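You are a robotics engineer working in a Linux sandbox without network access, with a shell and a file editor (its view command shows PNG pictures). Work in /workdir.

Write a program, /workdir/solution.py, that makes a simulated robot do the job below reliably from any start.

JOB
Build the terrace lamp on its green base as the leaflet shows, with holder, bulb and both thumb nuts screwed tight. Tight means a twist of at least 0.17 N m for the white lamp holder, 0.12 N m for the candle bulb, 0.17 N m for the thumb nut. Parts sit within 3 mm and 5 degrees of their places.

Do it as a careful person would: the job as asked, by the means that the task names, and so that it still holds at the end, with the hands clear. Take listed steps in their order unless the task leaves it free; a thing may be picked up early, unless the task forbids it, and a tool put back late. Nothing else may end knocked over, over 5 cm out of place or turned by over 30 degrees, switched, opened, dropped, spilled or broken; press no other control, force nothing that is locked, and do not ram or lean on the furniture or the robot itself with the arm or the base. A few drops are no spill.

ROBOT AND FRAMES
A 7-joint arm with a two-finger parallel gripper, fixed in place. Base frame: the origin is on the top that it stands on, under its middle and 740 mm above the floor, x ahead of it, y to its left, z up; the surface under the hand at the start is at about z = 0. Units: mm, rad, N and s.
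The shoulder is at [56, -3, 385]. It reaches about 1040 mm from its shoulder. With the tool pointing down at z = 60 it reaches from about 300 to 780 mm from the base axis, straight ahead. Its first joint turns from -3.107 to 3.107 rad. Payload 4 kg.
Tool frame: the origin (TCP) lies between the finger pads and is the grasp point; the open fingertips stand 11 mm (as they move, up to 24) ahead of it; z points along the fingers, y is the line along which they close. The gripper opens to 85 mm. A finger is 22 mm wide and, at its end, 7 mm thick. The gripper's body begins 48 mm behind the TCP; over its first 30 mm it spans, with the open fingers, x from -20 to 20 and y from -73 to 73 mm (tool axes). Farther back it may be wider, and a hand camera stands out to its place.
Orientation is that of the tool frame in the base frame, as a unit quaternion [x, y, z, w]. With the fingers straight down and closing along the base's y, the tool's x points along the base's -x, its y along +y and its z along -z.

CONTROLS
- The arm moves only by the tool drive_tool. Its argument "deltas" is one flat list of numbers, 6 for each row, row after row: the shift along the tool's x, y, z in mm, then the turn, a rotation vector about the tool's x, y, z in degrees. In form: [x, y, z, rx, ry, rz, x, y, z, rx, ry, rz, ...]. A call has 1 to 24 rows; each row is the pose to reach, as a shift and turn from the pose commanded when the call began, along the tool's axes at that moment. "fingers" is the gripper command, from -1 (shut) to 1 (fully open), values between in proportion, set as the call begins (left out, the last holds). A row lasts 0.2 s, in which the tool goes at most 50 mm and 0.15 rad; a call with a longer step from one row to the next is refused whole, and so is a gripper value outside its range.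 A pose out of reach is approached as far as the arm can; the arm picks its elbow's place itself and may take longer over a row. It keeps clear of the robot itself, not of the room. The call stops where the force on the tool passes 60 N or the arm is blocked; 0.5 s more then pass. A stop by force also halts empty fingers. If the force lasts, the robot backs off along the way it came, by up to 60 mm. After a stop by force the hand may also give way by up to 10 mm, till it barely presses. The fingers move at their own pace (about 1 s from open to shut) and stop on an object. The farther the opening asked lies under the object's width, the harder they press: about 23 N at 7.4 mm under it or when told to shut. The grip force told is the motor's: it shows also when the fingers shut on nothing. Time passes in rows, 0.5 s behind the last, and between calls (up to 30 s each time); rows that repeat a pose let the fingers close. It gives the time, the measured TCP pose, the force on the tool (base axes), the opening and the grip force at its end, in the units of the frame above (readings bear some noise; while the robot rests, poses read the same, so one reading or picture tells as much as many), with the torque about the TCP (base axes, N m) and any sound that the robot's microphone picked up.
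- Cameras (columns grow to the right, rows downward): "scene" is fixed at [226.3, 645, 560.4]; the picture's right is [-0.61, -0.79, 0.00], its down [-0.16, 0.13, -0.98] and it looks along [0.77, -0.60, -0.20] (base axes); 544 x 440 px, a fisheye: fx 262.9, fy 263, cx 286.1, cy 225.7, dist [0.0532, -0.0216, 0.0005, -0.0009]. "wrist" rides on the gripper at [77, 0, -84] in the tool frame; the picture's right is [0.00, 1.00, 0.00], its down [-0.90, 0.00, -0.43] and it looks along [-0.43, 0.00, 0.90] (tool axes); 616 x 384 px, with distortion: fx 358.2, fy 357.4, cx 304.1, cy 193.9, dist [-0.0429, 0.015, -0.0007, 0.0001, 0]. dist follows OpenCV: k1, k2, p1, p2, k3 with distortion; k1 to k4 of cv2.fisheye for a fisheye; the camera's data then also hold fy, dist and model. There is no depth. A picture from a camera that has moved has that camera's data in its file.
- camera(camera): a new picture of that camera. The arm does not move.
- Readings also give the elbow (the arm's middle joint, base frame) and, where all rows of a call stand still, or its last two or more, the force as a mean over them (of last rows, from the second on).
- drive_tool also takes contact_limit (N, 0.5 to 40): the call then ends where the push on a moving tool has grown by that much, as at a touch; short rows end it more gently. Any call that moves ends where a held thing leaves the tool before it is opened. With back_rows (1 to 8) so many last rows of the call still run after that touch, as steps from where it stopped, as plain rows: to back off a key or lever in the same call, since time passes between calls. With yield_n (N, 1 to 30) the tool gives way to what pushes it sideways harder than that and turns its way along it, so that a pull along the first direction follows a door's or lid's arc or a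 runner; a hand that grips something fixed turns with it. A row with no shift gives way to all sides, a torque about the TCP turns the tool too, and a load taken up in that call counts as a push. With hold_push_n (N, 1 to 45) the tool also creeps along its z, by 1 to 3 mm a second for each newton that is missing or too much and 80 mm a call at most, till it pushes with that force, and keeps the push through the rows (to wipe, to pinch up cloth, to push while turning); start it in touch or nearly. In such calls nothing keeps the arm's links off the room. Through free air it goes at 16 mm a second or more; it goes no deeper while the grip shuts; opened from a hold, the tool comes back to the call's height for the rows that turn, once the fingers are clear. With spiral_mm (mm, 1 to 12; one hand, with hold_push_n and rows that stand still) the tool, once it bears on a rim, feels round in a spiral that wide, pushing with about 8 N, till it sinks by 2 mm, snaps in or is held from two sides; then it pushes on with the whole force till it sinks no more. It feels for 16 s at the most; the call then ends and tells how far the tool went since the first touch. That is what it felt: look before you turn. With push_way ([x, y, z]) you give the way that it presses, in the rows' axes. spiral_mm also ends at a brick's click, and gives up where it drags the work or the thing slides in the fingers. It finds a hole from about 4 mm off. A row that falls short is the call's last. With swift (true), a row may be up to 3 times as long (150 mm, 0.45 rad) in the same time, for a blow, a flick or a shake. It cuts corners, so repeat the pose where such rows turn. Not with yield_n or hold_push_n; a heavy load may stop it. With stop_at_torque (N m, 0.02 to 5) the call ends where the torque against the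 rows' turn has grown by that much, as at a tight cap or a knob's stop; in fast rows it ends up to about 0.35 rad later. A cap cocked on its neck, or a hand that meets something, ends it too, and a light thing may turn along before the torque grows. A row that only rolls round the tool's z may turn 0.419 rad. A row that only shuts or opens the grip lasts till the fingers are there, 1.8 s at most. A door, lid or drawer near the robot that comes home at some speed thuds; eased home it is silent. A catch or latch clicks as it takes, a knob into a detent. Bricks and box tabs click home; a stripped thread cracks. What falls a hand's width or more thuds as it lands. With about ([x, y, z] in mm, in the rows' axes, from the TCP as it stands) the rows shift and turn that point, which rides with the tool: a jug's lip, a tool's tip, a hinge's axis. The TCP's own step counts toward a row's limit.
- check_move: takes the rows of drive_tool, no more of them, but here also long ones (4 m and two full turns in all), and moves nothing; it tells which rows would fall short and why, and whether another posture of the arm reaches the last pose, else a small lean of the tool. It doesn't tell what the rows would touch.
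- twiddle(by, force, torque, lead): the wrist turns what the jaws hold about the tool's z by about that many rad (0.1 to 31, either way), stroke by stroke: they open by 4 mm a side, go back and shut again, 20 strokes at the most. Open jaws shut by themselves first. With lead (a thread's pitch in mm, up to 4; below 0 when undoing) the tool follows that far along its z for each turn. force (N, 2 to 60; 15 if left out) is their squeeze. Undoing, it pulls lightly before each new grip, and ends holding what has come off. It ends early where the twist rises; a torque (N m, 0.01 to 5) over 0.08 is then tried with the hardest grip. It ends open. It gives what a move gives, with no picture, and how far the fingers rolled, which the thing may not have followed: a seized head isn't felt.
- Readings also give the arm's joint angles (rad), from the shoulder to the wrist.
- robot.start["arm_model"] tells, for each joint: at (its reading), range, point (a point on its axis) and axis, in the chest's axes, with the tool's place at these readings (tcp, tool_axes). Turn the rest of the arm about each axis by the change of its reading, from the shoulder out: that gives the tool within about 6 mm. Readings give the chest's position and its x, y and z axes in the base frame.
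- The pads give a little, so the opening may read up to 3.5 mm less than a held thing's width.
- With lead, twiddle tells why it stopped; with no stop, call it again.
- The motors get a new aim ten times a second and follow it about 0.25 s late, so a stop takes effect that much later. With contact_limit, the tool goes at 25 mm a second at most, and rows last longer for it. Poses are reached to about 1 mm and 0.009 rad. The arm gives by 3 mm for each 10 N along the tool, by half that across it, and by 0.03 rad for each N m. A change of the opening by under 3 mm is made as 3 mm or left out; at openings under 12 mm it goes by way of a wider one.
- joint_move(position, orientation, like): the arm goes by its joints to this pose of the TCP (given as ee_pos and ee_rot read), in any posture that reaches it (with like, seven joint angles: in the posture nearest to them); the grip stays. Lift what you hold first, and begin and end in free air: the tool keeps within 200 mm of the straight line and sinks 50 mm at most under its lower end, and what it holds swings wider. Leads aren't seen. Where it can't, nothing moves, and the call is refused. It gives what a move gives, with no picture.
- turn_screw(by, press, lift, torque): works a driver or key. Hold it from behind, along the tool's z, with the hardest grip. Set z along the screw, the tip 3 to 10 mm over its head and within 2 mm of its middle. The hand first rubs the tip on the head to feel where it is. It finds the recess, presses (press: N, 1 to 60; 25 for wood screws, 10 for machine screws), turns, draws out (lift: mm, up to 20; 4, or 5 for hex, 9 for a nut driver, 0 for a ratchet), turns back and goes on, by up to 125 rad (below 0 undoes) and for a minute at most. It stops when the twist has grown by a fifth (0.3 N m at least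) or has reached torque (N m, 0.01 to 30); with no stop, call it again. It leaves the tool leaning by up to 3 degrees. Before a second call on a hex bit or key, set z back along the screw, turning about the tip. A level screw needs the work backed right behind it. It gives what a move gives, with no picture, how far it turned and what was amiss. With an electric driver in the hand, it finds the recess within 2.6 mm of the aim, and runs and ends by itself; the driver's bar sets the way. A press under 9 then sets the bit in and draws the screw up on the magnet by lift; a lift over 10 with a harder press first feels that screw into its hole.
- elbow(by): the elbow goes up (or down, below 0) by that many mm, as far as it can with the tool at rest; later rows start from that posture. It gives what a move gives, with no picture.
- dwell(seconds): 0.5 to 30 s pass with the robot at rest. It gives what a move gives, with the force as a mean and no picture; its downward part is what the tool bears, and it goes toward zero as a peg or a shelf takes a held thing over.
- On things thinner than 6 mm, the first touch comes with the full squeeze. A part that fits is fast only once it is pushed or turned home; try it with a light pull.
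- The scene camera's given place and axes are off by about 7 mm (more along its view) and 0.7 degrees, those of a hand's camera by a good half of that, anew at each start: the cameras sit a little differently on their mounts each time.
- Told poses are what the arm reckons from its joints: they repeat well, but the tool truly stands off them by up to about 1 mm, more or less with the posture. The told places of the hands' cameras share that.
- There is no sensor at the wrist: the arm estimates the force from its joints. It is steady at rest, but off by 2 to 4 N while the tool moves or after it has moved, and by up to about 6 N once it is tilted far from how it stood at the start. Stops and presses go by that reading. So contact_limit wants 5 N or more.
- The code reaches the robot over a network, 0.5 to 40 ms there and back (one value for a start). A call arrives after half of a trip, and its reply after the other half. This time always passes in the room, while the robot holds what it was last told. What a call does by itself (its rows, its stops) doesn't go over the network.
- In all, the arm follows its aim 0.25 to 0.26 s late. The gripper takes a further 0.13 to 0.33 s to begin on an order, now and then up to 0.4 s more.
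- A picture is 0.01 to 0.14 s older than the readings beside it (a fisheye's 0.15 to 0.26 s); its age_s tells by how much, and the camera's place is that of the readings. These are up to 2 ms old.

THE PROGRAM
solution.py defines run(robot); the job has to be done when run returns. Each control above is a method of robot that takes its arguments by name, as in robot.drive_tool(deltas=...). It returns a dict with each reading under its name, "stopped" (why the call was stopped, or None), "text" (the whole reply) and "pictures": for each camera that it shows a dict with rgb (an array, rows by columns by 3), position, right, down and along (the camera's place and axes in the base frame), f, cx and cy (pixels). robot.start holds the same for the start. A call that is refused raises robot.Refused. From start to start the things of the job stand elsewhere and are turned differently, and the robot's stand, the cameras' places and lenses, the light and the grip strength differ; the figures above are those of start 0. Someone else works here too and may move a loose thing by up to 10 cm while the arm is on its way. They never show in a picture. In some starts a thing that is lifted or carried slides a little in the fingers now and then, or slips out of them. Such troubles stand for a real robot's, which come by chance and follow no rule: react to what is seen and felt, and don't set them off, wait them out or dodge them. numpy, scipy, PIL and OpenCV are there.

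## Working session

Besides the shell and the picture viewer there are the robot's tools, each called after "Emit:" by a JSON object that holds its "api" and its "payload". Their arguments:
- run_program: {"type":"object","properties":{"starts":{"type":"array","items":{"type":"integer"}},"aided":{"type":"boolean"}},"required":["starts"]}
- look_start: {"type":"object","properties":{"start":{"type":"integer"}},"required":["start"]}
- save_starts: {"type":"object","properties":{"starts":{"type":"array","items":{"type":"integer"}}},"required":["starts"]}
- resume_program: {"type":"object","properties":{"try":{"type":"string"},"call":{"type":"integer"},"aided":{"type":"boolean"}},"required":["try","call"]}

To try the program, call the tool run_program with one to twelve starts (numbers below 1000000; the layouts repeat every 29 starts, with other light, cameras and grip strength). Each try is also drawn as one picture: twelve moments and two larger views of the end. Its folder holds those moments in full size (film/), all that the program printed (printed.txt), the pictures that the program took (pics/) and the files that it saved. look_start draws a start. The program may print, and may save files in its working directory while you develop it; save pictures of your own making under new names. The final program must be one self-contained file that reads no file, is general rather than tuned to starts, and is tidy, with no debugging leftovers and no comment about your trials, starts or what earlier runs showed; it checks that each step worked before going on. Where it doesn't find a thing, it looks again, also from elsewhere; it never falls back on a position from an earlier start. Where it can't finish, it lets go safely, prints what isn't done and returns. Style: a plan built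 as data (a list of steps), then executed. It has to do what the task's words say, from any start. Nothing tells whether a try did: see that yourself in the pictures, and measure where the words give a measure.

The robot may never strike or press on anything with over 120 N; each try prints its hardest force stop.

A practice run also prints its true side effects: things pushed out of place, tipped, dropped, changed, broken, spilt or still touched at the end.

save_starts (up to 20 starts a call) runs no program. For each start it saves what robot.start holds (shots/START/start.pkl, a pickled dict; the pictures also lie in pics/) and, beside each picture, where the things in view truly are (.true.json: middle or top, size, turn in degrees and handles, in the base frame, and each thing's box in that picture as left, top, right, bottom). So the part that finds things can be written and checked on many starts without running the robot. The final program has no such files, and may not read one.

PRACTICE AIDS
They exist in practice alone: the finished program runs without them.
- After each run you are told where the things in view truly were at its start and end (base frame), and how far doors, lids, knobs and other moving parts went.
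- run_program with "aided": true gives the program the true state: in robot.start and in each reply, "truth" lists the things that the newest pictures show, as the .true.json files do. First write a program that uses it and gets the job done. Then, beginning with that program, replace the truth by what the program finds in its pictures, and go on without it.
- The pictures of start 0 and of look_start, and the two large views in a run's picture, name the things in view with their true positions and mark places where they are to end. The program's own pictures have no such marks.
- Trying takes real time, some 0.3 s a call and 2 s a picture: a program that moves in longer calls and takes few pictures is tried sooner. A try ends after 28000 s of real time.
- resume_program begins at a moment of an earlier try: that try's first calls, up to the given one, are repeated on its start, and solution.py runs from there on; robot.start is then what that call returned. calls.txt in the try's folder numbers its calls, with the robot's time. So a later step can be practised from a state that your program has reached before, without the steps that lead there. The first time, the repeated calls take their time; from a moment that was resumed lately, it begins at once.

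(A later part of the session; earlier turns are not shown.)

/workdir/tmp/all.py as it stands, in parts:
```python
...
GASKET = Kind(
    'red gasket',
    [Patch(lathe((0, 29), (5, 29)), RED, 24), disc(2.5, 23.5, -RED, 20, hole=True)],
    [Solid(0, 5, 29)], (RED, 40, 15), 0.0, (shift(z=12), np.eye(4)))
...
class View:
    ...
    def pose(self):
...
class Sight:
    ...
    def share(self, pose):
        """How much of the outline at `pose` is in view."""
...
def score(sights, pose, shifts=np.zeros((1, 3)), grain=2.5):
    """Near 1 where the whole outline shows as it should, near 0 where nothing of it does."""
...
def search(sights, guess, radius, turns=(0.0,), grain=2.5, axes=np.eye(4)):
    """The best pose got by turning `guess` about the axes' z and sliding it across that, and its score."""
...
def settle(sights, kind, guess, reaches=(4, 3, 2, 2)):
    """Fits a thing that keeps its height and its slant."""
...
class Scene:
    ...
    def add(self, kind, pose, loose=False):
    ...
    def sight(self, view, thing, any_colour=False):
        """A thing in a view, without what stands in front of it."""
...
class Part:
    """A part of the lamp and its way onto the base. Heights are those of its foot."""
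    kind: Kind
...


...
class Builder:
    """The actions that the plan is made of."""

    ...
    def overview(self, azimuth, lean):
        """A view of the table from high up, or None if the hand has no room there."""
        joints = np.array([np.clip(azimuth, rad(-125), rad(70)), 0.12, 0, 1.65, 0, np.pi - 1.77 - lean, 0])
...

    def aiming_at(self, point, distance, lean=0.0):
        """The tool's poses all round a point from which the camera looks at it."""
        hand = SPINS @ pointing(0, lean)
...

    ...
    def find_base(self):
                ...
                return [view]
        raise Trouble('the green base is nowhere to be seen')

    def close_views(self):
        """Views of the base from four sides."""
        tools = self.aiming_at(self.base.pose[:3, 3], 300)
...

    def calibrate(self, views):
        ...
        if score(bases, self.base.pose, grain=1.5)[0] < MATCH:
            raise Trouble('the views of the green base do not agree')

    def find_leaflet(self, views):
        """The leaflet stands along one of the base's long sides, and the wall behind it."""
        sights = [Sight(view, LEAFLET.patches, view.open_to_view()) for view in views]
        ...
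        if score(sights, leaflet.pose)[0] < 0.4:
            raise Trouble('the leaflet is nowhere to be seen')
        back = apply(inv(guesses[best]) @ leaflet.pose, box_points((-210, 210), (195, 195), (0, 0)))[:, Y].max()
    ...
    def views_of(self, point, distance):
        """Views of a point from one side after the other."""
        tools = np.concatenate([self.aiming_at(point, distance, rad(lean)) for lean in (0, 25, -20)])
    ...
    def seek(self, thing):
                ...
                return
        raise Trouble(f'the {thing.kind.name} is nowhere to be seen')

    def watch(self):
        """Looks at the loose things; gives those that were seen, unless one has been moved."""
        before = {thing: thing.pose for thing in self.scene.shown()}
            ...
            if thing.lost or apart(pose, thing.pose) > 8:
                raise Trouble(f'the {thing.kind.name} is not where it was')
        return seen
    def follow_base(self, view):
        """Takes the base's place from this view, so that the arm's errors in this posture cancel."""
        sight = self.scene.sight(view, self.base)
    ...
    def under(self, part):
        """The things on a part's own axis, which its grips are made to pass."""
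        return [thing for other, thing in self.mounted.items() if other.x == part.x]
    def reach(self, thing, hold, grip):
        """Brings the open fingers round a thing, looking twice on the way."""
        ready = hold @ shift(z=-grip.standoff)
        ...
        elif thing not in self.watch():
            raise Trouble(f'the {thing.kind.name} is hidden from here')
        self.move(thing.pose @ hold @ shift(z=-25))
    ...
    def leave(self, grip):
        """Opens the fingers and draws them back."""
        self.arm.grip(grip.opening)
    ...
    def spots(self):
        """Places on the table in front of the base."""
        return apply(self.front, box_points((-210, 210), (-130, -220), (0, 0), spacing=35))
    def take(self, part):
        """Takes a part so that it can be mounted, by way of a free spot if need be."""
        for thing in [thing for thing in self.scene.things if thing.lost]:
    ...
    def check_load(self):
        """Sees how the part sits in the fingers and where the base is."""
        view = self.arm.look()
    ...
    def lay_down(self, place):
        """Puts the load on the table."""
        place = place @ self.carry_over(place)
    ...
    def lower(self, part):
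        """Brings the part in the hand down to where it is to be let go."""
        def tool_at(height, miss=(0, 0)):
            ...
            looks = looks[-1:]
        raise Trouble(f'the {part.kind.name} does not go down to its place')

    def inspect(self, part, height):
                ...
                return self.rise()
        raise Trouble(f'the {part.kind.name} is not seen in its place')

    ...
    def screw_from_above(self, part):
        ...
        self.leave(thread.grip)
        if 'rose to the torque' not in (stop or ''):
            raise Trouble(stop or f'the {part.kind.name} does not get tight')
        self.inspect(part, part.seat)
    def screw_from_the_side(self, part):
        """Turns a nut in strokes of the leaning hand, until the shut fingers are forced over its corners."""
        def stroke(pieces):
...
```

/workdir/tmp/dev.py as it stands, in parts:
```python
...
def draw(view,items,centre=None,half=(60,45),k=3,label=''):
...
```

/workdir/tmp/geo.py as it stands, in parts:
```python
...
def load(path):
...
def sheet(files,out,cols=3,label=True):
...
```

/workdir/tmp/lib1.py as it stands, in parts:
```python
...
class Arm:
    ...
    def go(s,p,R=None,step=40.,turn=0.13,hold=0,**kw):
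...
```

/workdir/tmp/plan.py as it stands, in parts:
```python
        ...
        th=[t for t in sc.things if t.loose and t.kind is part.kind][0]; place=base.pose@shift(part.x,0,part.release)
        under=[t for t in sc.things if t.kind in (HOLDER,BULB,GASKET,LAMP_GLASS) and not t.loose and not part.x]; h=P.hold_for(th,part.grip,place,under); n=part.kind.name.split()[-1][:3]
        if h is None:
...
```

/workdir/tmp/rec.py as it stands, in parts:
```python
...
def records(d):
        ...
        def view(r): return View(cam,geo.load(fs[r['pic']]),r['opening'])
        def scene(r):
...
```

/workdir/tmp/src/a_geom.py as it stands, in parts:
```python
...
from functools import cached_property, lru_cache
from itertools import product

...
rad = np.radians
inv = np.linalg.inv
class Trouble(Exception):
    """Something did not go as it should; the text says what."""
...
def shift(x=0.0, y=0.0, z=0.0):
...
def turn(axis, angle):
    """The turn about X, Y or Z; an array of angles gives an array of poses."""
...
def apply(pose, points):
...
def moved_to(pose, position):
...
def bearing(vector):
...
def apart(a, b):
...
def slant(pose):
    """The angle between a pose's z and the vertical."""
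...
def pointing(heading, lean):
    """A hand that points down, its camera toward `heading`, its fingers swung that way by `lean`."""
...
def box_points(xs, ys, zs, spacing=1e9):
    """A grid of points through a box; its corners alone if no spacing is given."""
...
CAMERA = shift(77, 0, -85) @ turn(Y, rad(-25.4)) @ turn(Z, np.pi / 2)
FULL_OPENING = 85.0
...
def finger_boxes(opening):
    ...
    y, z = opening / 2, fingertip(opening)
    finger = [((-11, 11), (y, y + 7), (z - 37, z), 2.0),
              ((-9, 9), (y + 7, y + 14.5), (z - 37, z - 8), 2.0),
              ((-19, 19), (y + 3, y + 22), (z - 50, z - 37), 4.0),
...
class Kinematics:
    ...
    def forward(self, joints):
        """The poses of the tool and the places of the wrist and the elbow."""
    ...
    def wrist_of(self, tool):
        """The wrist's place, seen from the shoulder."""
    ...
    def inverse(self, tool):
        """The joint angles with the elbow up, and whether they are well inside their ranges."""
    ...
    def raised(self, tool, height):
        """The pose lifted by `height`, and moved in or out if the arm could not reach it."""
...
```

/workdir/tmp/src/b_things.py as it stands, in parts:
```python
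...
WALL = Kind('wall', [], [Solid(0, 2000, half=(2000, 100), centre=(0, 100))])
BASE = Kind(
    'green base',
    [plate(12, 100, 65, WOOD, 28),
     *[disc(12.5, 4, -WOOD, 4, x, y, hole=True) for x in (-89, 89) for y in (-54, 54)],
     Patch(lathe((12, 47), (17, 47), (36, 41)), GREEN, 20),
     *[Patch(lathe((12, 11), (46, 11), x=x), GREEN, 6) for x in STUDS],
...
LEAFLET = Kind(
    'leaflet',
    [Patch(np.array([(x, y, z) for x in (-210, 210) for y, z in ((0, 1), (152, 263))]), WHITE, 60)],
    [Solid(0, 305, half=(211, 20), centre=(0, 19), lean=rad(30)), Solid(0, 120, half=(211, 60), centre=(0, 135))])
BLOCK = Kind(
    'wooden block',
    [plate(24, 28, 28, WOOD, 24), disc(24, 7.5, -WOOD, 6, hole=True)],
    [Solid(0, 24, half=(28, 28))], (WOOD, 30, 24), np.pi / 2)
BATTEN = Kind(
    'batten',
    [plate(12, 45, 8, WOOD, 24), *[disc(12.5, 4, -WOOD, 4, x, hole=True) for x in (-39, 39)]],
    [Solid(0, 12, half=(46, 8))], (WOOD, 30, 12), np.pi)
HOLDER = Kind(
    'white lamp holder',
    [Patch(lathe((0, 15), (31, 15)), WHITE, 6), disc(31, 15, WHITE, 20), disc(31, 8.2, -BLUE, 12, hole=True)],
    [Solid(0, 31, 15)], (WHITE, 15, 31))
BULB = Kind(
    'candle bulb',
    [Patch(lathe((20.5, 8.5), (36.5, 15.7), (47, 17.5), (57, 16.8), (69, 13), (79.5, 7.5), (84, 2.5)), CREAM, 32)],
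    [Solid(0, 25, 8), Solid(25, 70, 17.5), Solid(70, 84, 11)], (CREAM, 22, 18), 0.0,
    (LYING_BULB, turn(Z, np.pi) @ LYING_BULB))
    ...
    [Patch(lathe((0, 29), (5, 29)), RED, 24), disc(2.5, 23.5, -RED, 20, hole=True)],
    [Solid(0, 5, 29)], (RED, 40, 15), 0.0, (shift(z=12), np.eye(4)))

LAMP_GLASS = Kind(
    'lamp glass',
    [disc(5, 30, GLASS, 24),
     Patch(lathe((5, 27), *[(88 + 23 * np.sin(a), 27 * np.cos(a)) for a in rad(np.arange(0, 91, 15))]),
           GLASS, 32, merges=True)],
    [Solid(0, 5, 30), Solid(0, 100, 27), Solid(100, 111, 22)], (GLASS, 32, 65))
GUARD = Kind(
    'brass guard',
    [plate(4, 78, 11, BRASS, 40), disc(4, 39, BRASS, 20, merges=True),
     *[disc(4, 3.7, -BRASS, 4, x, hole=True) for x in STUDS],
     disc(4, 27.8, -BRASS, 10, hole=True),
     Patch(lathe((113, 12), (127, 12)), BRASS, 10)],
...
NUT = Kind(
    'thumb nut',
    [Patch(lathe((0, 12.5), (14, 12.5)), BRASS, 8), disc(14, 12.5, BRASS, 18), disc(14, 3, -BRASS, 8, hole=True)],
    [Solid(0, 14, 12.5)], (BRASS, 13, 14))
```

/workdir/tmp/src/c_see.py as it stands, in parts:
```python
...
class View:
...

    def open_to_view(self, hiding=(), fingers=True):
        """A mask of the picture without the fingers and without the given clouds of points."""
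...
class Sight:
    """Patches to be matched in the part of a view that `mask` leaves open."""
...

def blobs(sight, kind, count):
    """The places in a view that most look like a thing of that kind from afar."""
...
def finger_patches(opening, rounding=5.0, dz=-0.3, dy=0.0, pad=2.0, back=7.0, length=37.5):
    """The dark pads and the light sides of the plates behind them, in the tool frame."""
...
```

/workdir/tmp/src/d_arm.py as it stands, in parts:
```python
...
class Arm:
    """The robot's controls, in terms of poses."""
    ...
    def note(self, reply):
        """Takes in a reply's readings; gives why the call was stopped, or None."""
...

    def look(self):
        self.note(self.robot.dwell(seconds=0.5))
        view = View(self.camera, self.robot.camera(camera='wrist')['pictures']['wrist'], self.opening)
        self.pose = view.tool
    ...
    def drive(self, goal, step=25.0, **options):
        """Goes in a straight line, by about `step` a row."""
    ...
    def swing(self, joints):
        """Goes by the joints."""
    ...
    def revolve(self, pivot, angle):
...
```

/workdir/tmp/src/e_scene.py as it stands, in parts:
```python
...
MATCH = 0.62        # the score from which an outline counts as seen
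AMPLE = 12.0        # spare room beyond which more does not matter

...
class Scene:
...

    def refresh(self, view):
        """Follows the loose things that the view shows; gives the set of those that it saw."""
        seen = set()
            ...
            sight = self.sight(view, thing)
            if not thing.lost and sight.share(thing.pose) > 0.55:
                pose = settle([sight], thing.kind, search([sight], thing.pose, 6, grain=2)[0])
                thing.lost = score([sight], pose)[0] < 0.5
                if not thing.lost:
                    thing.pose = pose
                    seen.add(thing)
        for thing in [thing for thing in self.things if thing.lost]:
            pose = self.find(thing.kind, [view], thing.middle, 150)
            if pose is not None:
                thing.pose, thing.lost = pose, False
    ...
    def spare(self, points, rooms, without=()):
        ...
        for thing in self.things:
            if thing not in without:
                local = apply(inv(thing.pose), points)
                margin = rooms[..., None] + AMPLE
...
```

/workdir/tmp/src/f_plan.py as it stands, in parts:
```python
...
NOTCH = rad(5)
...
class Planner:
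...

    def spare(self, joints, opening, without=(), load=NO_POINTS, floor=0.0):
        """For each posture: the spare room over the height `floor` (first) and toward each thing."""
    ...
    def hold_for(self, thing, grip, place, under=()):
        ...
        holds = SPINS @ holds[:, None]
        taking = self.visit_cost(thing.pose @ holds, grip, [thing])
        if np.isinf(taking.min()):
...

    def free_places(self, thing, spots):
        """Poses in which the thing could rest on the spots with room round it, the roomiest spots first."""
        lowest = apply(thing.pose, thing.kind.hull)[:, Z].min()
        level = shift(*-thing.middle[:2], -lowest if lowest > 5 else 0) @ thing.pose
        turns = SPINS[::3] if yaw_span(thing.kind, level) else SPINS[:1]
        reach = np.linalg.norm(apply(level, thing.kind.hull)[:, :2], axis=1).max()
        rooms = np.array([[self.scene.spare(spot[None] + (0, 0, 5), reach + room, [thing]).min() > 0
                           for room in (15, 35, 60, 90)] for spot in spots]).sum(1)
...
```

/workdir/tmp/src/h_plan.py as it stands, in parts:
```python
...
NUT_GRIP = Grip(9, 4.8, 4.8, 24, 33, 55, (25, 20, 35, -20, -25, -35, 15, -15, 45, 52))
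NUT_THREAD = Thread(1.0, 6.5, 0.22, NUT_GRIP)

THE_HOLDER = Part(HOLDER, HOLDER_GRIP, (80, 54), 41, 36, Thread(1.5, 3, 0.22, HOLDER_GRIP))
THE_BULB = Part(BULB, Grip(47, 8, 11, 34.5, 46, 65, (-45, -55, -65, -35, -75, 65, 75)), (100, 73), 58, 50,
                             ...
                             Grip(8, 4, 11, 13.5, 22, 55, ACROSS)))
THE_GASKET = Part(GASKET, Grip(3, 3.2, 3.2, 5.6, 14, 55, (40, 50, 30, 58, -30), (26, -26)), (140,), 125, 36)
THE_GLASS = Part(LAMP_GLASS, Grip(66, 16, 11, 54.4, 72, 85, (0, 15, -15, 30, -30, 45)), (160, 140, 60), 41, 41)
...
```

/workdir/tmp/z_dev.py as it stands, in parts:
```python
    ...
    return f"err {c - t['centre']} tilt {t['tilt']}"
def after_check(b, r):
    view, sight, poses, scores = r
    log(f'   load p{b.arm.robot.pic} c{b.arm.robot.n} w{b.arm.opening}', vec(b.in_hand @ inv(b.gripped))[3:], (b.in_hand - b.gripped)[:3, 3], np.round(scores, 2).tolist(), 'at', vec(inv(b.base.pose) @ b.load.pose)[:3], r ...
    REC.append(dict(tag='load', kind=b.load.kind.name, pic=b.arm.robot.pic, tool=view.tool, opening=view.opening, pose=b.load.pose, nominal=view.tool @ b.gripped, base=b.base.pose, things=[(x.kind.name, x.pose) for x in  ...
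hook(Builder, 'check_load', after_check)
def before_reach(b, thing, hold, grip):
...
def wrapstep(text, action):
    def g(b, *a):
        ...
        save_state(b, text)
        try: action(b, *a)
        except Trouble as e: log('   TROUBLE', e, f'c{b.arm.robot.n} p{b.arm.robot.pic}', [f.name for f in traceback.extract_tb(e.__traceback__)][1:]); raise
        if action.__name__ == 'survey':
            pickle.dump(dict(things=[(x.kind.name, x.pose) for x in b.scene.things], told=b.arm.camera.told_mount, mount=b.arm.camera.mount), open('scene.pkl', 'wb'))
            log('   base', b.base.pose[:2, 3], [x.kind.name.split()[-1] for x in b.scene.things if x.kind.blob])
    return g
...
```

```bash
cd /workdir/runs; d=$(ls -d 043*); cut -c1-170 $d/log.txt
```

```text
[[2.1 2.  2.  2.  inf 2.3 2.4 2.2 inf inf inf inf inf 2.  2.  2.3 inf 2.2 2.  2.2 inf 2.1 inf inf]
 [inf 1.5 1.5 1.6 inf 2.6 2.4 1.6 inf inf inf inf inf 1.5 1.5 1.7 inf 1.7 1.9 1.9 inf inf inf inf]
 [inf inf 1.5 inf inf inf inf inf inf inf inf inf inf 1.5 1.5 inf inf inf inf inf inf inf inf inf]]
closing [ 0.5 -0.9 -0. ]
  reach red gasket [ 452.5 -174.4   55.7] lean 55 q [-1.   1.2  0.   2.1  1.5 -1.   0.2] c1
   reached err [ 1.   5.2 -7.2] tilt 16
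at 78.0 0.1 [([459.0, -175.0, 46.0], 16, [35.0, 57.0])]
56 58.1 5.1 [([459.0, -170.0, 43.0], 8, [36.0, 50.0])]
left 78.4 0.0 [([459.0, -169.0, 39.0], 0, [36.0, 41.0])]
closing [-1.  -0.3  0. ]
  reach red gasket [ 458.3 -163.5   56.6] lean 48 q [ 0.2  1.1  0.   2.1 -1.4 -0.9 -0.1] c24
   reached err [ 1.1 -1.  -0.2] tilt 0
at 78.4 0.0 [([459.0, -169.0, 39.0], 0, [36.0, 41.0])]
56 56.9 1.6 [([459.0, -169.0, 39.0], 0, [36.0, 41.0])]
left 78.8 0.0 [([460.0, -169.0, 39.0], 0, [36.0, 41.0])]
```

```bash
cd /workdir; ls runs | tail -4; cat tmp/geo.py | head -40; python - <<'E'
import json,glob
S=set()
for f in glob.glob('/workdir/shots/[0-5]/pics/*.true.json'):
    for t in json.load(open(f))['things']: S.add((t['name'],tuple(t['size']),tuple(t['foot_top_z'])))
for s in sorted(S): print(s)
E
```

```text
040_start13
041_start13
042_start13
043_start13
import numpy as np, cv2, json, glob
def load(path):
    d=json.load(open(path.replace('.png','.json')))
    d={k:(np.array(v,float) if isinstance(v,list) else v) for k,v in d.items()}
    d['rgb']=cv2.imread(path)[:,:,::-1].copy(); return d
def camR(p):
    R=np.column_stack([p['right'],p['down'],p['along']]); u,s,vt=np.linalg.svd(R); return u@vt
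def K(p): return np.array([[p['f'],0,p['cx']],[0,p['fy'],p['cy']],[0,0,1.]])
def proj(p,X):
    X=np.atleast_2d(np.asarray(X,float)); c=(X-p['position'])@camR(p)
    if p['model']=='fisheye': return cv2.fisheye.projectPoints(c[:,None],np.zeros(3),np.zeros(3),K(p),p['dist'])[0][:,0]
    return cv2.projectPoints(c,np.zeros(3),np.zeros(3),K(p),p['dist'])[0][:,0]
def ray(p,uv):
    uv=np.atleast_2d(np.asarray(uv,float))[:,None]
    n=(cv2.fisheye.undistortPoints if p['model']=='fisheye' else cv2.undistortPoints)(uv,K(p),p['dist'])[:,0]
    d=np.c_[n,np.ones(len(n))]@camR(p).T; return d/np.linalg.norm(d,axis=1)[:,None]
def onz(p,uv,z):
    d=ray(p,uv); return p['position']+d*((z-p['position'][2])/d[:,2])[:,None]
def tri(obs):
    A=np.zeros((3,3)); b=np.zeros(3)
    for p,uv in obs:
        d=ray(p,uv)[0]; M=np.eye(3)-np.outer(d,d); A+=M; b+=M@p['position']
    return np.linalg.solve(A,b)
def sheet(files,out,cols=3,label=True):
    ims=[]
    for f in files:
        im=cv2.imread(f) if isinstance(f,str) else f
        if label and isinstance(f,str): cv2.putText(im,f.split('/')[-1][:3],(5,20),0,.7,(0,255,255),2)
        ims.append(im)
    h=max(i.shape[0] for i in ims); w=max(i.shape[1] for i in ims)
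    ims=[cv2.copyMakeBorder(i,0,h-i.shape[0],0,w-i.shape[1],cv2.BORDER_CONSTANT) for i in ims]
    while len(ims)%cols: ims.append(np.zeros_like(ims[0]))
    cv2.imwrite(out,np.vstack([np.hstack(ims[i:i+cols]) for i in range(0,len(ims),cols)]))
from scipy.spatial.transform import Rotation as Rot
def adj(p,x):
    q=dict(p); R=camR(p); q['position']=p['position']+R@x[:3]; R=R@Rot.from_rotvec(x[3:6]).as_matrix()
    q['right'],q['down'],q['along']=R.T
    return q
def circ(c,r,z,n=72):
    t=np.linspace(0,2*np.pi,n,endpoint=False); return np.c_[c[0]+r*np.cos(t),c[1]+r*np.sin(t),np.full(n,z)]
('brass guard', (156.0, 78.0, 127.0), (0.0, 127.0))
('candle bulb', (35.0, 35.0, 84.0), (-15.0, 51.0))
('candle bulb', (35.0, 35.0, 84.0), (-14.0, 50.0))
('candle bulb', (35.0, 35.0, 84.0), (-13.0, 49.0))
('candle bulb', (35.0, 35.0, 84.0), (-12.0, 48.0))
('candle bulb', (35.0, 35.0, 84.0), (-10.0, 46.0))
('lamp glass', (60.0, 60.0, 111.0), (0.0, 111.0))
('leaflet', (420.0, 193.0, 265.0), (0.0, 265.0))
('red gasket', (58.0, 58.0, 5.0), (12.0, 17.0))
('thumb nut', (25.0, 25.0, 14.0), (0.0, 14.0))
('white lamp holder', (30.0, 30.0, 31.0), (0.0, 31.0))
```

```bash
cd /workdir/tmp; python - <<'E'
import glob,cv2,geo
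fs=[sorted(glob.glob(f'/workdir/runs/037_start{s}/pics/*wrist.png'))[i] for s,i in ((14,-2),(14,-1),(15,-1))]
geo.sheet(fs,'a.png',3)
E
```

```text
(no output)
```

View /workdir/tmp/a.png

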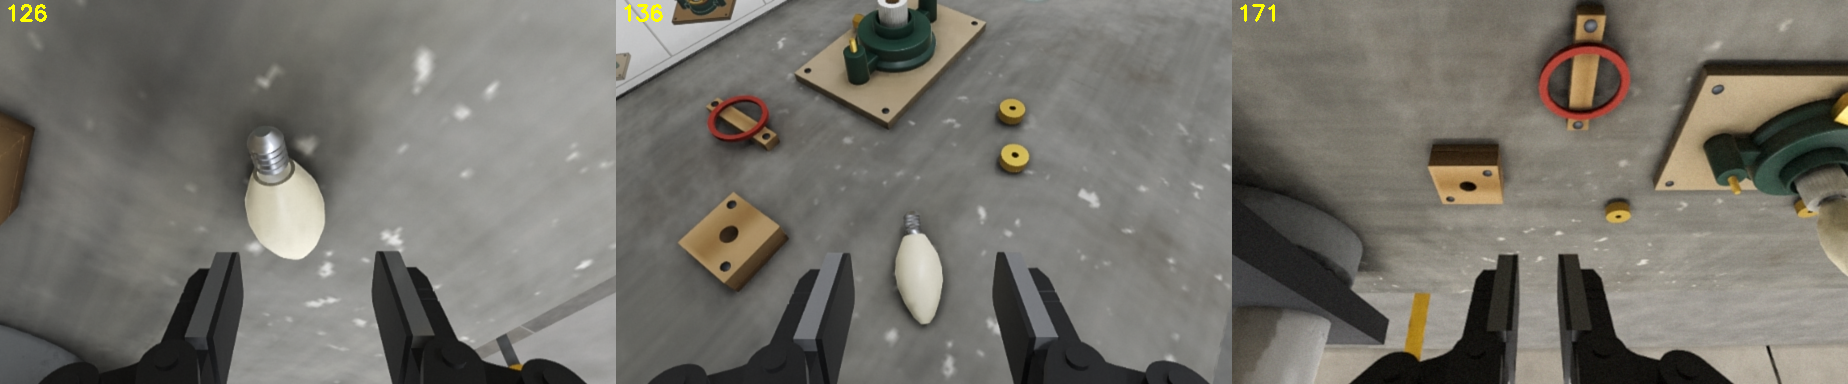

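```bash
cd /workdir/tmp; cat > t12.py <<'E'
from rec import *
d='/workdir/runs/037_start15'; R=records(d); r=R[-1]; r['pic']=34; r['opening']=14; v=r.view(); sc,me=r.scene()
for t in sc.things:
    if t.kind is GASKET:
        s=sc.sight(v,t); p1,val=search([s],t.pose,6,grain=2); p=settle([s],t.kind,p1)
        print(t.pose[:3,3],s.share(t.pose),val,p[:3,3],score([s],p),score([sc.sight(v,t,True)],p))
        cv2.imwrite('a.png',draw(v,[(t.kind.patches,t.pose,s.mask)],t.middle,(80,60),4))
E
python t12.py
```

```text
[355.34 238.29  12.  ] 1.0 0.1598900737897907 [359.97 229.56  12.  ] [0.99] [1.]
```

```bash
cd /workdir/tmp; cp -r src src_bak1; python - <<'E'
def sub(p,*pairs):
    s=open('src/'+p).read()
    for a,b in pairs:
        assert s.count(a)==1,(p,a,s.count(a)); s=s.replace(a,b)
    open('src/'+p,'w').write(s)
sub('a_geom.py',("""    finger = [((-11, 11), (y, y + 7), (z - 37, z), 2.0),
""","""    finger = [((-8, 8), (y, y + 7), (z - 3, z), 2.0),
              ((-11, 11), (y, y + 7), (z - 37, z - 3), 2.0),
"""))
sub('e_scene.py',
("""            if not thing.lost and sight.share(thing.pose) > 0.55:
                pose = settle([sight], thing.kind, search([sight], thing.pose, 6, grain=2)[0])
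                thing.lost = score([sight], pose)[0] < 0.5
                if not thing.lost:
                    thing.pose = pose
                    seen.add(thing)
        for thing in [thing for thing in self.things if thing.lost]:
            pose = self.find(thing.kind, [view], thing.middle, 150)
""","""            if not thing.lost and view.coarseness(thing.middle) < 2 and sight.share(thing.pose) > 0.55:
                pose = settle([sight], thing.kind, search([sight], thing.pose, 6, grain=2)[0])
                thing.lost = score([sight], pose)[0] < 0.5
                if not thing.lost:
                    thing.pose = pose
                    seen.add(thing)
        for thing in [thing for thing in self.things if thing.lost]:
            pose = self.find(thing.kind, [view], thing.middle, radius)
"""),
("""    def refresh(self, view):
        \"\"\"Follows the loose things that the view shows; gives the set of those that it saw.\"\"\"""",
"""    def refresh(self, view, radius=150):
        \"\"\"Follows the loose things, the lost ones within `radius`; gives the set of those that it saw.\"\"\""""),
("            if thing not in without:\n","            if thing not in without and not thing.lost:\n"))
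sub('c_see.py',("""    def open_to_view(""","""    def coarseness(self, point):
        \"\"\"How many mm of the table a pixel spans at that point.\"\"\"
        way = self.pose[:3, 3] - point
        return way @ way / max(way[Z], 1) / self.camera.focal[0]

    def open_to_view("""))
sub('f_plan.py',("load=NO_POINTS, floor=0.0):","load=NO_POINTS, floor=-1.5):"),
("""    def free_places(self, thing, spots):
        \"\"\"Poses in which the thing could rest on the spots with room round it, the roomiest spots first.\"\"\"
        lowest = apply(thing.pose, thing.kind.hull)[:, Z].min()
        level = shift(*-thing.middle[:2], -lowest if lowest > 5 else 0) @ thing.pose
        turns = SPINS[::3] if yaw_span(thing.kind, level) else SPINS[:1]
        reach = np.linalg.norm(apply(level, thing.kind.hull)[:, :2], axis=1).max()
""","""    def free_places(self, thing, spots):
        \"\"\"Poses in which the thing could rest on the spots with room round it, the roomiest spots first.\"\"\"
        level = thing.kind.rests[0]
        turns = SPINS[::3] if yaw_span(thing.kind, level) else SPINS[:1]
        reach = np.linalg.norm(apply(level, thing.kind.hull)[:, :2], axis=1).max()
"""),
("taking = self.visit_cost(thing.pose @ holds, grip, [thing])","taking = self.visit_cost(thing.pose @ holds, grip, [thing, *under] if thing.pose[Z, 3] > 35 else [thing])"))
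sub('b_things.py',("(shift(z=12), np.eye(4)))","(np.eye(4), shift(z=12)))"))
E
cat > src/g_job.py <<'E'


# ---------------------------------------------------------------- doing the job

@dataclass(frozen=True)
class Thread:
    pitch: float
    turns: float        # from resting on the thread to being home
    torque: float       # to tighten with, a margin over what is asked
    grip: Grip


@dataclass(frozen=True, eq=False)
class Part:
    """A part of the lamp and its way onto the base. Heights are those of its foot."""
    kind: Kind
    grip: Grip
    looks: tuple        # where the hand stops to look on the way down
    release: float      # where it is let go
    seat: float         # where it ends
    thread: Thread = None
    x: float = 0.0
    other_grips: tuple = ()     # for moving it to a free spot, where it can't be taken for mounting


@dataclass
class Load:
    thing: Thing
    grip: Grip
    pose: np.ndarray    # of the thing in the tool frame


TRIES = 8
MISSES = [(0, 0), (0, 0), (1.5, 0), (-1.5, 0), (0, 1.5), (0, -1.5)]


def expect_no(stop):
    if stop:
        raise Trouble(stop)


class Builder:
    """The actions that the plan is made of."""

    def __init__(self, robot):
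        self.arm, self.scene = Arm(robot), Scene()
        self.kinematics = self.arm.kinematics
        self.planner = Planner(self.kinematics, self.scene)
        self.base = None
        self.surveyed_base = None   # the base's pose, from all views of the survey
        self.front = None           # the same, with its y toward the leaflet
        self.load = None
        self.engaged = None         # the grip in use while the empty fingers are close to something
        self.mounted = {}           # the thing for each part that is on the base

    # moving about

    def load_points(self):
        return apply(self.load.pose, self.load.thing.kind.hull) if self.load else NO_POINTS

    def move(self, goal, **options):
        expect_no(self.arm.drive(goal, **options))

    def rise(self):
        self.move(self.planner.hover(self.arm.pose, self.load_points()))

    def travel(self, goal):
        arm, carried = self.arm, [self.load.thing] if self.load else []
        for joints in self.planner.route(arm.pose, arm.joints, goal, arm.opening, carried, self.load_points()):
            expect_no(arm.swing(joints))

    def overview(self, azimuth, lean):
        """A view of the table from high up, or None if the hand has no room there."""
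        joints = np.array([np.clip(azimuth, rad(-125), rad(70)), 0.12, 0, 1.65, 0, np.pi - 1.77 - lean, 0])
        if self.planner.spare(joints, self.arm.opening).min() < 0:
            return None
        self.travel(self.kinematics.forward(joints)[0])
        return self.arm.look()

    def overviews(self, sides, lean):
        """Views from high up, turned by `sides` from the base's direction."""
        azimuth = bearing(self.base.pose[:3, 3] - self.kinematics.shoulder)
        return filter(None, (self.overview(azimuth + side, rad(lean)) for side in rad(sides)))

    def aiming_at(self, point, distance, lean=0.0):
        """The tool's poses all round a point from which the camera looks at it."""
        hand = SPINS @ pointing(0, lean)
        return shift(*point) @ hand @ inv(moved_to(np.eye(4), (CAMERA @ shift(z=distance))[:3, 3]))

    def views_of(self, point, distance):
        """Views of a point from one side after the other."""
        tools = np.concatenate([self.aiming_at(point, distance, rad(lean)) for lean in (0, 25, -20)])
        costs = self.planner.cost(tools[:, None], self.arm.opening) + np.repeat([0, 0.3, 0.3], len(SPINS))
        while np.isfinite(costs.min()):
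            tool = tools[costs.argmin()]
            self.travel(tool)
            yield self.arm.look()
            costs[tools[:, :3, X] @ tool[:3, X] > 0.4] = np.inf

    # finding the things

    def survey(self):
        del self.scene.things[1:]
        views = [self.find_base(), *self.overviews([30, 0, -30], 12), *self.close_views()]
        self.calibrate(views)
        self.find_leaflet(views)
        views += self.overviews([-30, 0, 30], 33)
        for kind in (GUARD, BLOCK, BATTEN, GASKET, HOLDER, NUT, NUT, BULB, LAMP_GLASS):
            pose, loose = self.scene.find(kind, views, self.base.middle, WORKSPACE), kind not in (BLOCK, BATTEN)
            if pose is not None:
                self.scene.add(kind, pose, loose)
            elif loose:
                self.scene.add(kind, self.front @ shift(y=-150), loose).lost = True

    def find_base(self):
        home = bearing(self.kinematics.wrist_of(self.arm.pose))
        self.move(self.planner.hover(self.arm.pose, level=390))
        for side in rad([0, 35, -35, 70, -70, 105, -105]):
            view = self.overview(home + side, rad(12))
            pose = view and self.scene.find(BASE, [view], self.kinematics.shoulder, 900)
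            if pose is not None:
                self.base = self.scene.add(BASE, pose)
                return view
        raise Trouble('the green base is nowhere to be seen')

    def close_views(self):
        """Views of the base from four sides."""
        tools = self.aiming_at(self.base.pose[:3, 3], 300)
        joints, reached = self.kinematics.inverse(tools)
        for roll in rad([135, 45, -45, -135]):
            self.travel(tools[np.where(reached, np.abs(joints[:, 6] - roll), np.inf).argmin()])
            yield self.arm.look()

    def calibrate(self, views):
        bases = [Sight(view, BASE.patches, view.open_to_view()) for view in views]
        bases = [sight for sight in bases if sight.share(self.base.pose) > 0.4]
        fingers = [Sight(view, finger_patches(view.opening), view.open_to_view(fingers=False)) for view in views]
        self.base.pose = self.surveyed_base = calibrate(self.arm.camera, bases, fingers, self.base.pose)
        if score(bases, self.base.pose, grain=1.5)[0] < MATCH:
            raise Trouble('the views of the green base do not agree')

    def find_leaflet(self, views):
        """The leaflet stands along one of the base's long sides, and the wall behind it."""
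        sights = [Sight(view, LEAFLET.patches, view.open_to_view()) for view in views]
        guesses = [self.base.pose @ turn(Z, side) @ shift(x, 180) for side in (0, np.pi) for x in (-150, 0, 150)]
        found = [search(sights, guess, 100, rad(np.arange(-12, 13, 3)), 10) for guess in guesses]
        best = int(np.argmax([value for _, value in found]))
        leaflet = self.scene.add(LEAFLET, fit(sights, found[best][0], [10, 10, 1, 1e-4, 1e-4, 0.05], (10, 6, 4, 3)))
        if score(sights, leaflet.pose)[0] < 0.4:
            raise Trouble('the leaflet is nowhere to be seen')
        back = apply(inv(guesses[best]) @ leaflet.pose, box_points((-210, 210), (195, 195), (0, 0)))[:, Y].max()
        self.scene.add(WALL, guesses[best] @ shift(y=back))
        self.front = moved_to(guesses[best], self.base.pose[:3, 3])

    def seek(self, thing):
        """Looks for a thing round where it last was, then all over the table."""
        self.arm.grip(FULL_OPENING)
        for view in chain(self.views_of(thing.middle * (1, 1, 0), 450),
                          self.overviews([45, 15, -15, -45], 5), self.overviews([-45, -15, 15, 45], 28)):
            self.scene.refresh(view, WORKSPACE)
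            if not thing.lost:
                return
        raise Trouble(f'the {thing.kind.name} is nowhere to be seen')

    def watch(self):
        """Looks at the loose things; gives those that were seen, unless one has been moved."""
        before = {thing: thing.middle for thing in self.scene.shown()}
        seen = self.scene.refresh(self.arm.look())
        for thing, middle in before.items():
            if thing.lost or np.linalg.norm(thing.middle - middle) > 8:
                raise Trouble(f'the {thing.kind.name} is not where it was')
        return seen

    def follow_base(self, view):
        """Takes the base's place from this view, so that the arm's errors in this posture cancel."""
        sight = self.scene.sight(view, self.base)
        pose = fit([sight], self.surveyed_base, [1, 1, 0.01, 1e-4, 1e-4, 0.004], (4, 3, 2, 2))
        for thing in self.mounted.values():
            thing.pose = pose @ inv(self.base.pose) @ thing.pose
        self.base.pose = pose

    # taking a part

    def place(self, part, height):
        return self.base.pose @ shift(x=part.x, z=height)

    def under(self, part):
        """The things on a part's own axis, which its grips are made to pass."""
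        return [thing for other, thing in self.mounted.items() if other.x == part.x]

    def spots(self):
        """Places on the table in front of the base."""
        return apply(self.front, box_points((-210, 210), (-130, -220), (0, 0), spacing=35))

    def reach(self, thing, hold, grip):
        """Brings the open fingers round a thing, looking twice on the way."""
        ready = hold @ shift(z=-grip.standoff)
        self.travel(self.planner.hover(thing.pose @ ready))
        self.arm.grip(grip.opening)
        self.watch()
        self.move(thing.pose @ ready)
        if not thing.loose:
            self.follow_base(self.arm.look())
        elif thing not in self.watch():
            thing.lost = True
            raise Trouble(f'the {thing.kind.name} is hidden from here')
        self.engaged = grip
        self.move(thing.pose @ hold @ shift(z=-25))
        self.move(thing.pose @ hold, step=3, contact_limit=10)

    def leave(self):
        """Opens the fingers and draws them back."""
        grip, self.engaged = self.engaged, None
        self.arm.grip(grip.opening)
        self.move(self.arm.pose @ shift(z=-grip.standoff), step=12)

    def holds(self, grip):
        return abs(self.arm.opening - grip.width) < 3

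    def shut(self, thing, grip):
        self.arm.grip(0)
        if not self.holds(grip):
            raise Trouble(f'the fingers missed the {thing.kind.name}')

    def lift(self, thing, hold, grip):
        self.reach(thing, hold, grip)
        self.shut(thing, grip)
        self.load, self.engaged, thing.loose = Load(thing, grip, inv(hold)), None, False
        self.check_load()
        self.move(shift(z=20) @ self.arm.pose, step=7)
        self.rise()

    def take(self, part):
        """Takes a part so that it can be mounted, by way of a free spot if need be."""
        for thing in self.scene.things:
            if thing.lost:
                self.seek(thing)
        thing = next(thing for thing in self.scene.things if thing.loose and thing.kind is part.kind)
        place, under = self.place(part, part.release), self.under(part)
        hold = self.planner.hold_for(thing, part.grip, place, under)
        if hold is None:
            grip, hold, stop = self.planner.relay_for(thing, part, self.spots(), place, under)
            self.lift(thing, hold, grip)
            self.lay_down(stop)
            return self.take(part)
        self.lift(thing, hold, part.grip)

    def check_load(self):
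        """Sees how the part sits in the fingers and where the base is."""
        view, load = self.arm.look(), self.load
        if not self.holds(load.grip):
            raise Trouble(f'the {load.thing.kind.name} has slipped out')
        load.thing.pose = view.tool @ load.pose
        load.thing.pose = track(self.scene.sight(view, load.thing, any_colour=True), load.thing.pose)
        load.pose = inv(view.tool) @ load.thing.pose
        self.follow_base(view)

    # setting it down

    def carry_over(self, places, under=(), height=0.0):
        """Carries the load to above the best of the places, and gives that place."""
        load = self.load
        tools = places @ inv(load.pose)
        costs = self.planner.visit_cost(tools, load.grip, [load.thing, *under])
        if np.isinf(costs.min()):
            raise Trouble(f'the hand has no room to set the {load.thing.kind.name} down')
        self.travel(self.planner.hover(self.kinematics.raised(tools[costs.argmin()], height), self.load_points()))
        self.check_load()
        return places[costs.argmin()]

    def let_go(self):
        load, self.load = self.load, None
        load.thing.pose, load.thing.loose, self.engaged = self.arm.pose @ load.pose, True, load.grip
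        self.leave()

    def lay_down(self, *places):
        """Puts the load on the table."""
        thing = self.load.thing
        place = self.carry_over(np.concatenate([place @ turns_alike(thing.kind) for place in places]))
        self.move(shift(z=15) @ place @ inv(self.load.pose), step=8, contact_limit=8)
        self.arm.drive(shift(z=-2) @ place @ inv(self.load.pose), step=0.8, contact_limit=5)
        self.let_go()
        thing.pose = place
        self.scene.refresh(self.arm.look())
        self.rise()

    def lower(self, part):
        """Brings the part in the hand down to where it is to be let go."""
        def tool_at(height, miss=(0, 0)):
            return self.place(part, height) @ shift(*miss) @ spin @ inv(self.load.pose)

        place = self.place(part, part.release)
        spin = inv(place) @ self.carry_over(place @ turns_alike(part.kind), self.under(part),
                                            part.looks[0] - part.release)
        looks = part.looks
        for miss in MISSES:
            for height in looks:
                self.move(tool_at(height), step=8, contact_limit=8)
                self.check_load()
            self.move(tool_at(looks[-1], miss))
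            self.arm.drive(tool_at(part.release - 3, miss), step=0.8, contact_limit=6)
            self.check_load()
            if self.load.thing.pose[Z, 3] < part.release + 2:
                return
            looks = looks[-1:]
        raise Trouble(f'the {part.kind.name} does not go down to its place')

    def sits(self, part, height):
        """Whether the part is seen at that height, from where the hand is or else from other sides."""
        thing = self.mounted[part]
        thing.pose = self.place(part, height)

        def views():
            yield self.arm.look()
            self.rise()
            yield from self.views_of(thing.middle, 260)

        for view in views():
            self.follow_base(view)
            sight = self.scene.sight(view, thing, any_colour=part.kind in (BULB, LAMP_GLASS))
            pose = fit([sight], thing.pose, [0.7, 0.7, 4, 0.02, 0.02, 1e-4], (6, 4, 3, 2, 2))
            if score([sight], pose)[0] > 0.5 and apart(pose, thing.pose) < 2.5 and slant(pose) < rad(4):
                self.rise()
                return True
        return False

    def mount(self, part):
        if not self.load:
            self.take(part)
        self.lower(part)
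        thing = self.load.thing
        self.let_go()
        self.mounted[part], thing.loose = thing, False
        seated = self.sits(part, part.release if part.thread else part.seat)
        if not (seated or part.kind is GASKET and self.centre(part)):
            self.mounted.pop(part).loose = True
            raise Trouble(f'the {part.kind.name} is not seen in its place')

    def centre(self, part):
        """Closes the fingers round a ring that hangs on the collar, from one side after the other, till it drops."""
        thing, grip = self.mounted[part], CENTRING_GRIP
        holds = (SPINS @ grip.holds()[0][:, None]).reshape(-1, 4, 4)
        costs = self.planner.entry_cost(thing.pose @ holds, grip, [thing])
        while np.isfinite(costs.min()):
            hold = holds[costs.argmin()]
            self.reach(thing, hold, grip)
            self.arm.grip(grip.width)
            self.leave()
            if self.sits(part, part.seat):
                return True
            costs[np.abs(holds[:, :3, Y] @ hold[:3, Y]) > 0.8] = np.inf
        return False

    # screwing

    def screw_from_above(self, part):
        thing, thread = self.mounted[part], part.thread
        holds = SPINS @ thread.grip.holds()[0][0]
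        self.reach(thing, holds[self.planner.visit_cost(thing.pose @ holds, thread.grip, [thing]).argmin()], thread.grip)
        for turns in (thread.turns + 1, 1):
            stop = self.arm.twiddle(2 * np.pi * turns, thread.pitch, thread.torque)
            if stop:
                break
        self.leave()
        if 'rose to the torque' not in (stop or ''):
            raise Trouble(stop or f'the {part.kind.name} does not get tight')
        if not self.sits(part, part.seat):
            raise Trouble(f'the {part.kind.name} is not seen to be home')

    def screw_from_the_side(self, part):
        """Turns a nut in strokes of the leaning hand, until the shut fingers are forced over its corners."""
        def stroke(pieces):
            self.shut(thing, grip)
            widths = [self.arm.opening]
            for _ in range(pieces):
                expect_no(self.arm.revolve(thing.pose[:3, 3], -arc / pieces))
                widths.append(self.arm.opening)
            self.arm.grip(grip.opening)
            expect_no(self.arm.revolve(thing.pose[:3, 3], arc))
            self.move(thing.pose @ hold)
            return (widths - np.minimum.accumulate(widths)).max()

        thing, grip = self.mounted[part], part.thread.grip
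        thing.pose = self.place(part, part.seat)
        hold, arc = self.planner.stroke_for(thing, grip)
        self.reach(thing, hold, grip)
        for _ in range(int(2 * np.pi * part.thread.turns / arc)):
            stroke(1)
        tight = any(stroke(round(arc / NOTCH)) > 0.9 for _ in range(int(4 * np.pi / arc)))
        self.leave()
        if not tight:
            raise Trouble(f'the {part.kind.name} does not get tight')
        if not self.sits(part, part.seat):
            raise Trouble(f'the {part.kind.name} is not seen to be home')

    def stand_back(self):
        self.rise()
        next(self.overviews([0, 30, -30], 12), None)

    # when something goes wrong

    def recover(self):
        """Gets the hand clear, and notes a load that is no longer in it."""
        self.arm.wait()
        if self.load and not self.holds(self.load.grip):
            thing = self.load.thing
            thing.pose, thing.loose, thing.lost, self.load = self.arm.pose @ self.load.pose, True, True, None
        if self.engaged:
            self.leave()
        self.rise()

    def attempt(self, action, *parts):
        """Does an action, trying again after a trouble; gives the last trouble if it never worked."""
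        trouble = None
        for _ in range(TRIES):
            try:
                if trouble:
                    self.recover()
                return action(self, *parts)
            except Trouble as new_trouble:
                trouble = new_trouble
        return trouble

    def give_up(self):
        """Puts down what the hand holds and gets it clear."""
        self.recover()
        if self.load:
            self.lay_down(*self.planner.free_places(self.load.thing, self.spots()))
E
python - <<'E'
def sub(p,*pairs):
    s=open('/workdir/tmp/'+p).read()
    for a,b in pairs:
        assert s.count(a)==1,(p,a,s.count(a)); s=s.replace(a,b)
    open('/workdir/tmp/'+p,'w').write(s)
sub('src/a_geom.py',("from itertools import product","from itertools import chain, product"))
sub('src/e_scene.py',("AMPLE = 12.0 ","WORKSPACE = 520.0   # how far from the base the parts are looked for\nAMPLE = 12.0 "))
sub('src/d_arm.py',("""    def look(self):
        self.note(self.robot.dwell(seconds=0.5))
""","""    def wait(self):
        self.note(self.robot.dwell(seconds=0.5))

    def look(self):
        self.wait()
"""))
sub('src/c_see.py',("def blobs(","""def track(sight, pose):
    \"\"\"The pose of a thing in the fingers, which may have slid between the pads.\"\"\"
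    axes = sight.view.tool @ turn(X, np.pi / 2)
    return fit([sight], pose, [1, 1, 0.3, 0.01, 0.01, 0.015], (6, 4, 3, 2, 2), axes)


def blobs("""))
s=open('/workdir/tmp/src/h_plan.py').read()
s=s[:s.index("]\n\n\ndef run")]+"""    ('take the hand away', Builder.stand_back),
]


def run(robot):
    builder = Builder(robot)
    for number, (text, action, *parts) in enumerate(PLAN):
        trouble = builder.attempt(action, *parts)
        if trouble:
            builder.attempt(Builder.give_up)
            print(f'Could not {text}: {trouble}.')
            print('Not done:', '; '.join(step[0] for step in PLAN[number:]))
            return
    print('The lamp is built.')
"""
s=s.replace("(40, 50, 30, 58, -30)","(40, 50, 30, 58, 20)").replace("(80, 54), 41, 36,","(80, 54), 41, 36.5,")
s=s.replace("NUT_THREAD =","CENTRING_GRIP = Grip(5, 4, 4, 56, 78, 55, (48, 42, 55))\nNUT_THREAD =")
open('/workdir/tmp/src/h_plan.py','w').write(s)
s=open('/workdir/tmp/z_dev.py').read()
a=s.index('def after_check'); b=s.index("hook(Builder, 'check_load'")
s=s[:a]+'''def things(b): return [(x.kind.name, x.pose) for x in b.scene.things if not x.lost]
def before_check(b): b.was = b.load.pose
def after_check(b, r):
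    L = b.load; th = L.thing; tool = b.arm.pose
    log(f'   load p{b.arm.robot.pic} c{b.arm.robot.n} w{b.arm.opening}', vec(L.pose @ inv(b.was))[3:], (L.pose - b.was)[:3, 3], 'at', vec(inv(b.base.pose) @ th.pose)[:3], round(np.degrees(slant(th.pose)), 1), tr(b, th))
    REC.append(dict(tag='load', kind=th.kind.name, pic=b.arm.robot.pic, tool=tool, opening=b.arm.opening, pose=th.pose, nominal=tool @ b.was, base=b.base.pose, things=things(b), truth=b.arm.robot.truth))
'''+s[b:].replace("hook(Builder, 'check_load', after_check)","hook(Builder, 'check_load', after_check, before_check)")
s=s.replace("things=[(x.kind.name, x.pose) for x in b.scene.things], truth","things=things(b), truth")
s=s.replace("try: action(b, *a)","try: action(b, *a)").replace("[x.kind.name.split()[-1] for x in b.scene.things if x.kind.blob]","[x.kind.name.split()[-1] + '?' * x.lost for x in b.scene.things if x.kind.blob]")
s=s.replace("log('   TROUBLE', e, f'c{b.arm.robot.n} p{b.arm.robot.pic}', [f.name for f in traceback.extract_tb(e.__traceback__)][1:])","log('   TROUBLE', str(e)[:90], f'c{b.arm.robot.n} p{b.arm.robot.pic}', [f.name for f in traceback.extract_tb(e.__traceback__) if f.name != 'g'][-4:])")
s+='''hook(Builder, 'seek', lambda b, r, t: log('   found', t.kind.name, t.pose[:3, 3], tr(b, t), f'p{b.arm.robot.pic}'))
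hook(Builder, 'centre', lambda b, r, t: log('   CENTRED', r))
'''
open('/workdir/tmp/z_dev.py','w').write(s)
E
sed -i 's/h=P.hold_for(th,part.grip,place,under); n=/h=P.hold_for(th,part.grip,place,under); n=/' plan.py; ./build.sh tmp/z_dev.py; python plan.py | cut -d'|' -f1-3
```

```text
1500 solution.py
0 hol 0/0.0 | bul 57/0.2 | gas 40/1.0 
1 hol 0/0.1 | bul 56/0.7 | gas 40/1.0 
2 hol 30/0.1 | bul RELAY h47@-1 30/2.7 | gas 40/1.0 
3 hol 0/0.0 | bul 56/0.6 | gas 40/1.2 
4 hol 0/0.0 | bul 56/0.8 | gas 40/1.2 
5 hol 0/0.1 | bul RELAY h47@-22 -37/0.0 | gas 40/1.1 
6 hol 0/0.4 | bul 46/0.7 | gas 40/1.3 
7 hol 0/0.0 | bul RELAY h8@-31 46/0.6 | gas 40/1.0 
8 hol 0/0.0 | bul 47/0.8 | gas 40/1.1 
9 hol 0/0.5 | bul RELAY h47@2 37/0.6 | gas 40/1.4 
10 hol 0/0.0 | bul RELAY h8@-17 -37/0.0 | gas 40/1.1 
11 hol 0/0.0 | bul 27/0.6 | gas 40/1.0 
12 hol 30/0.1 | bul RELAY h47@-15 30/2.7 | gas 40/1.0 
13 hol NONE take[0, 0, 0, 0, 0, 0] set[0, 0, 0, 0, 0, 0] | bul -45/0.0 | gas 40/1.1 
14 hol 0/0.6 | bul RELAY h47@16 -37/0.0 | gas 40/1.3 
15 hol 0/0.1 | bul -37/0.0 | gas 40/1.2 
16 hol 0/0.0 | bul 37/1.6 | gas 40/1.1 
```

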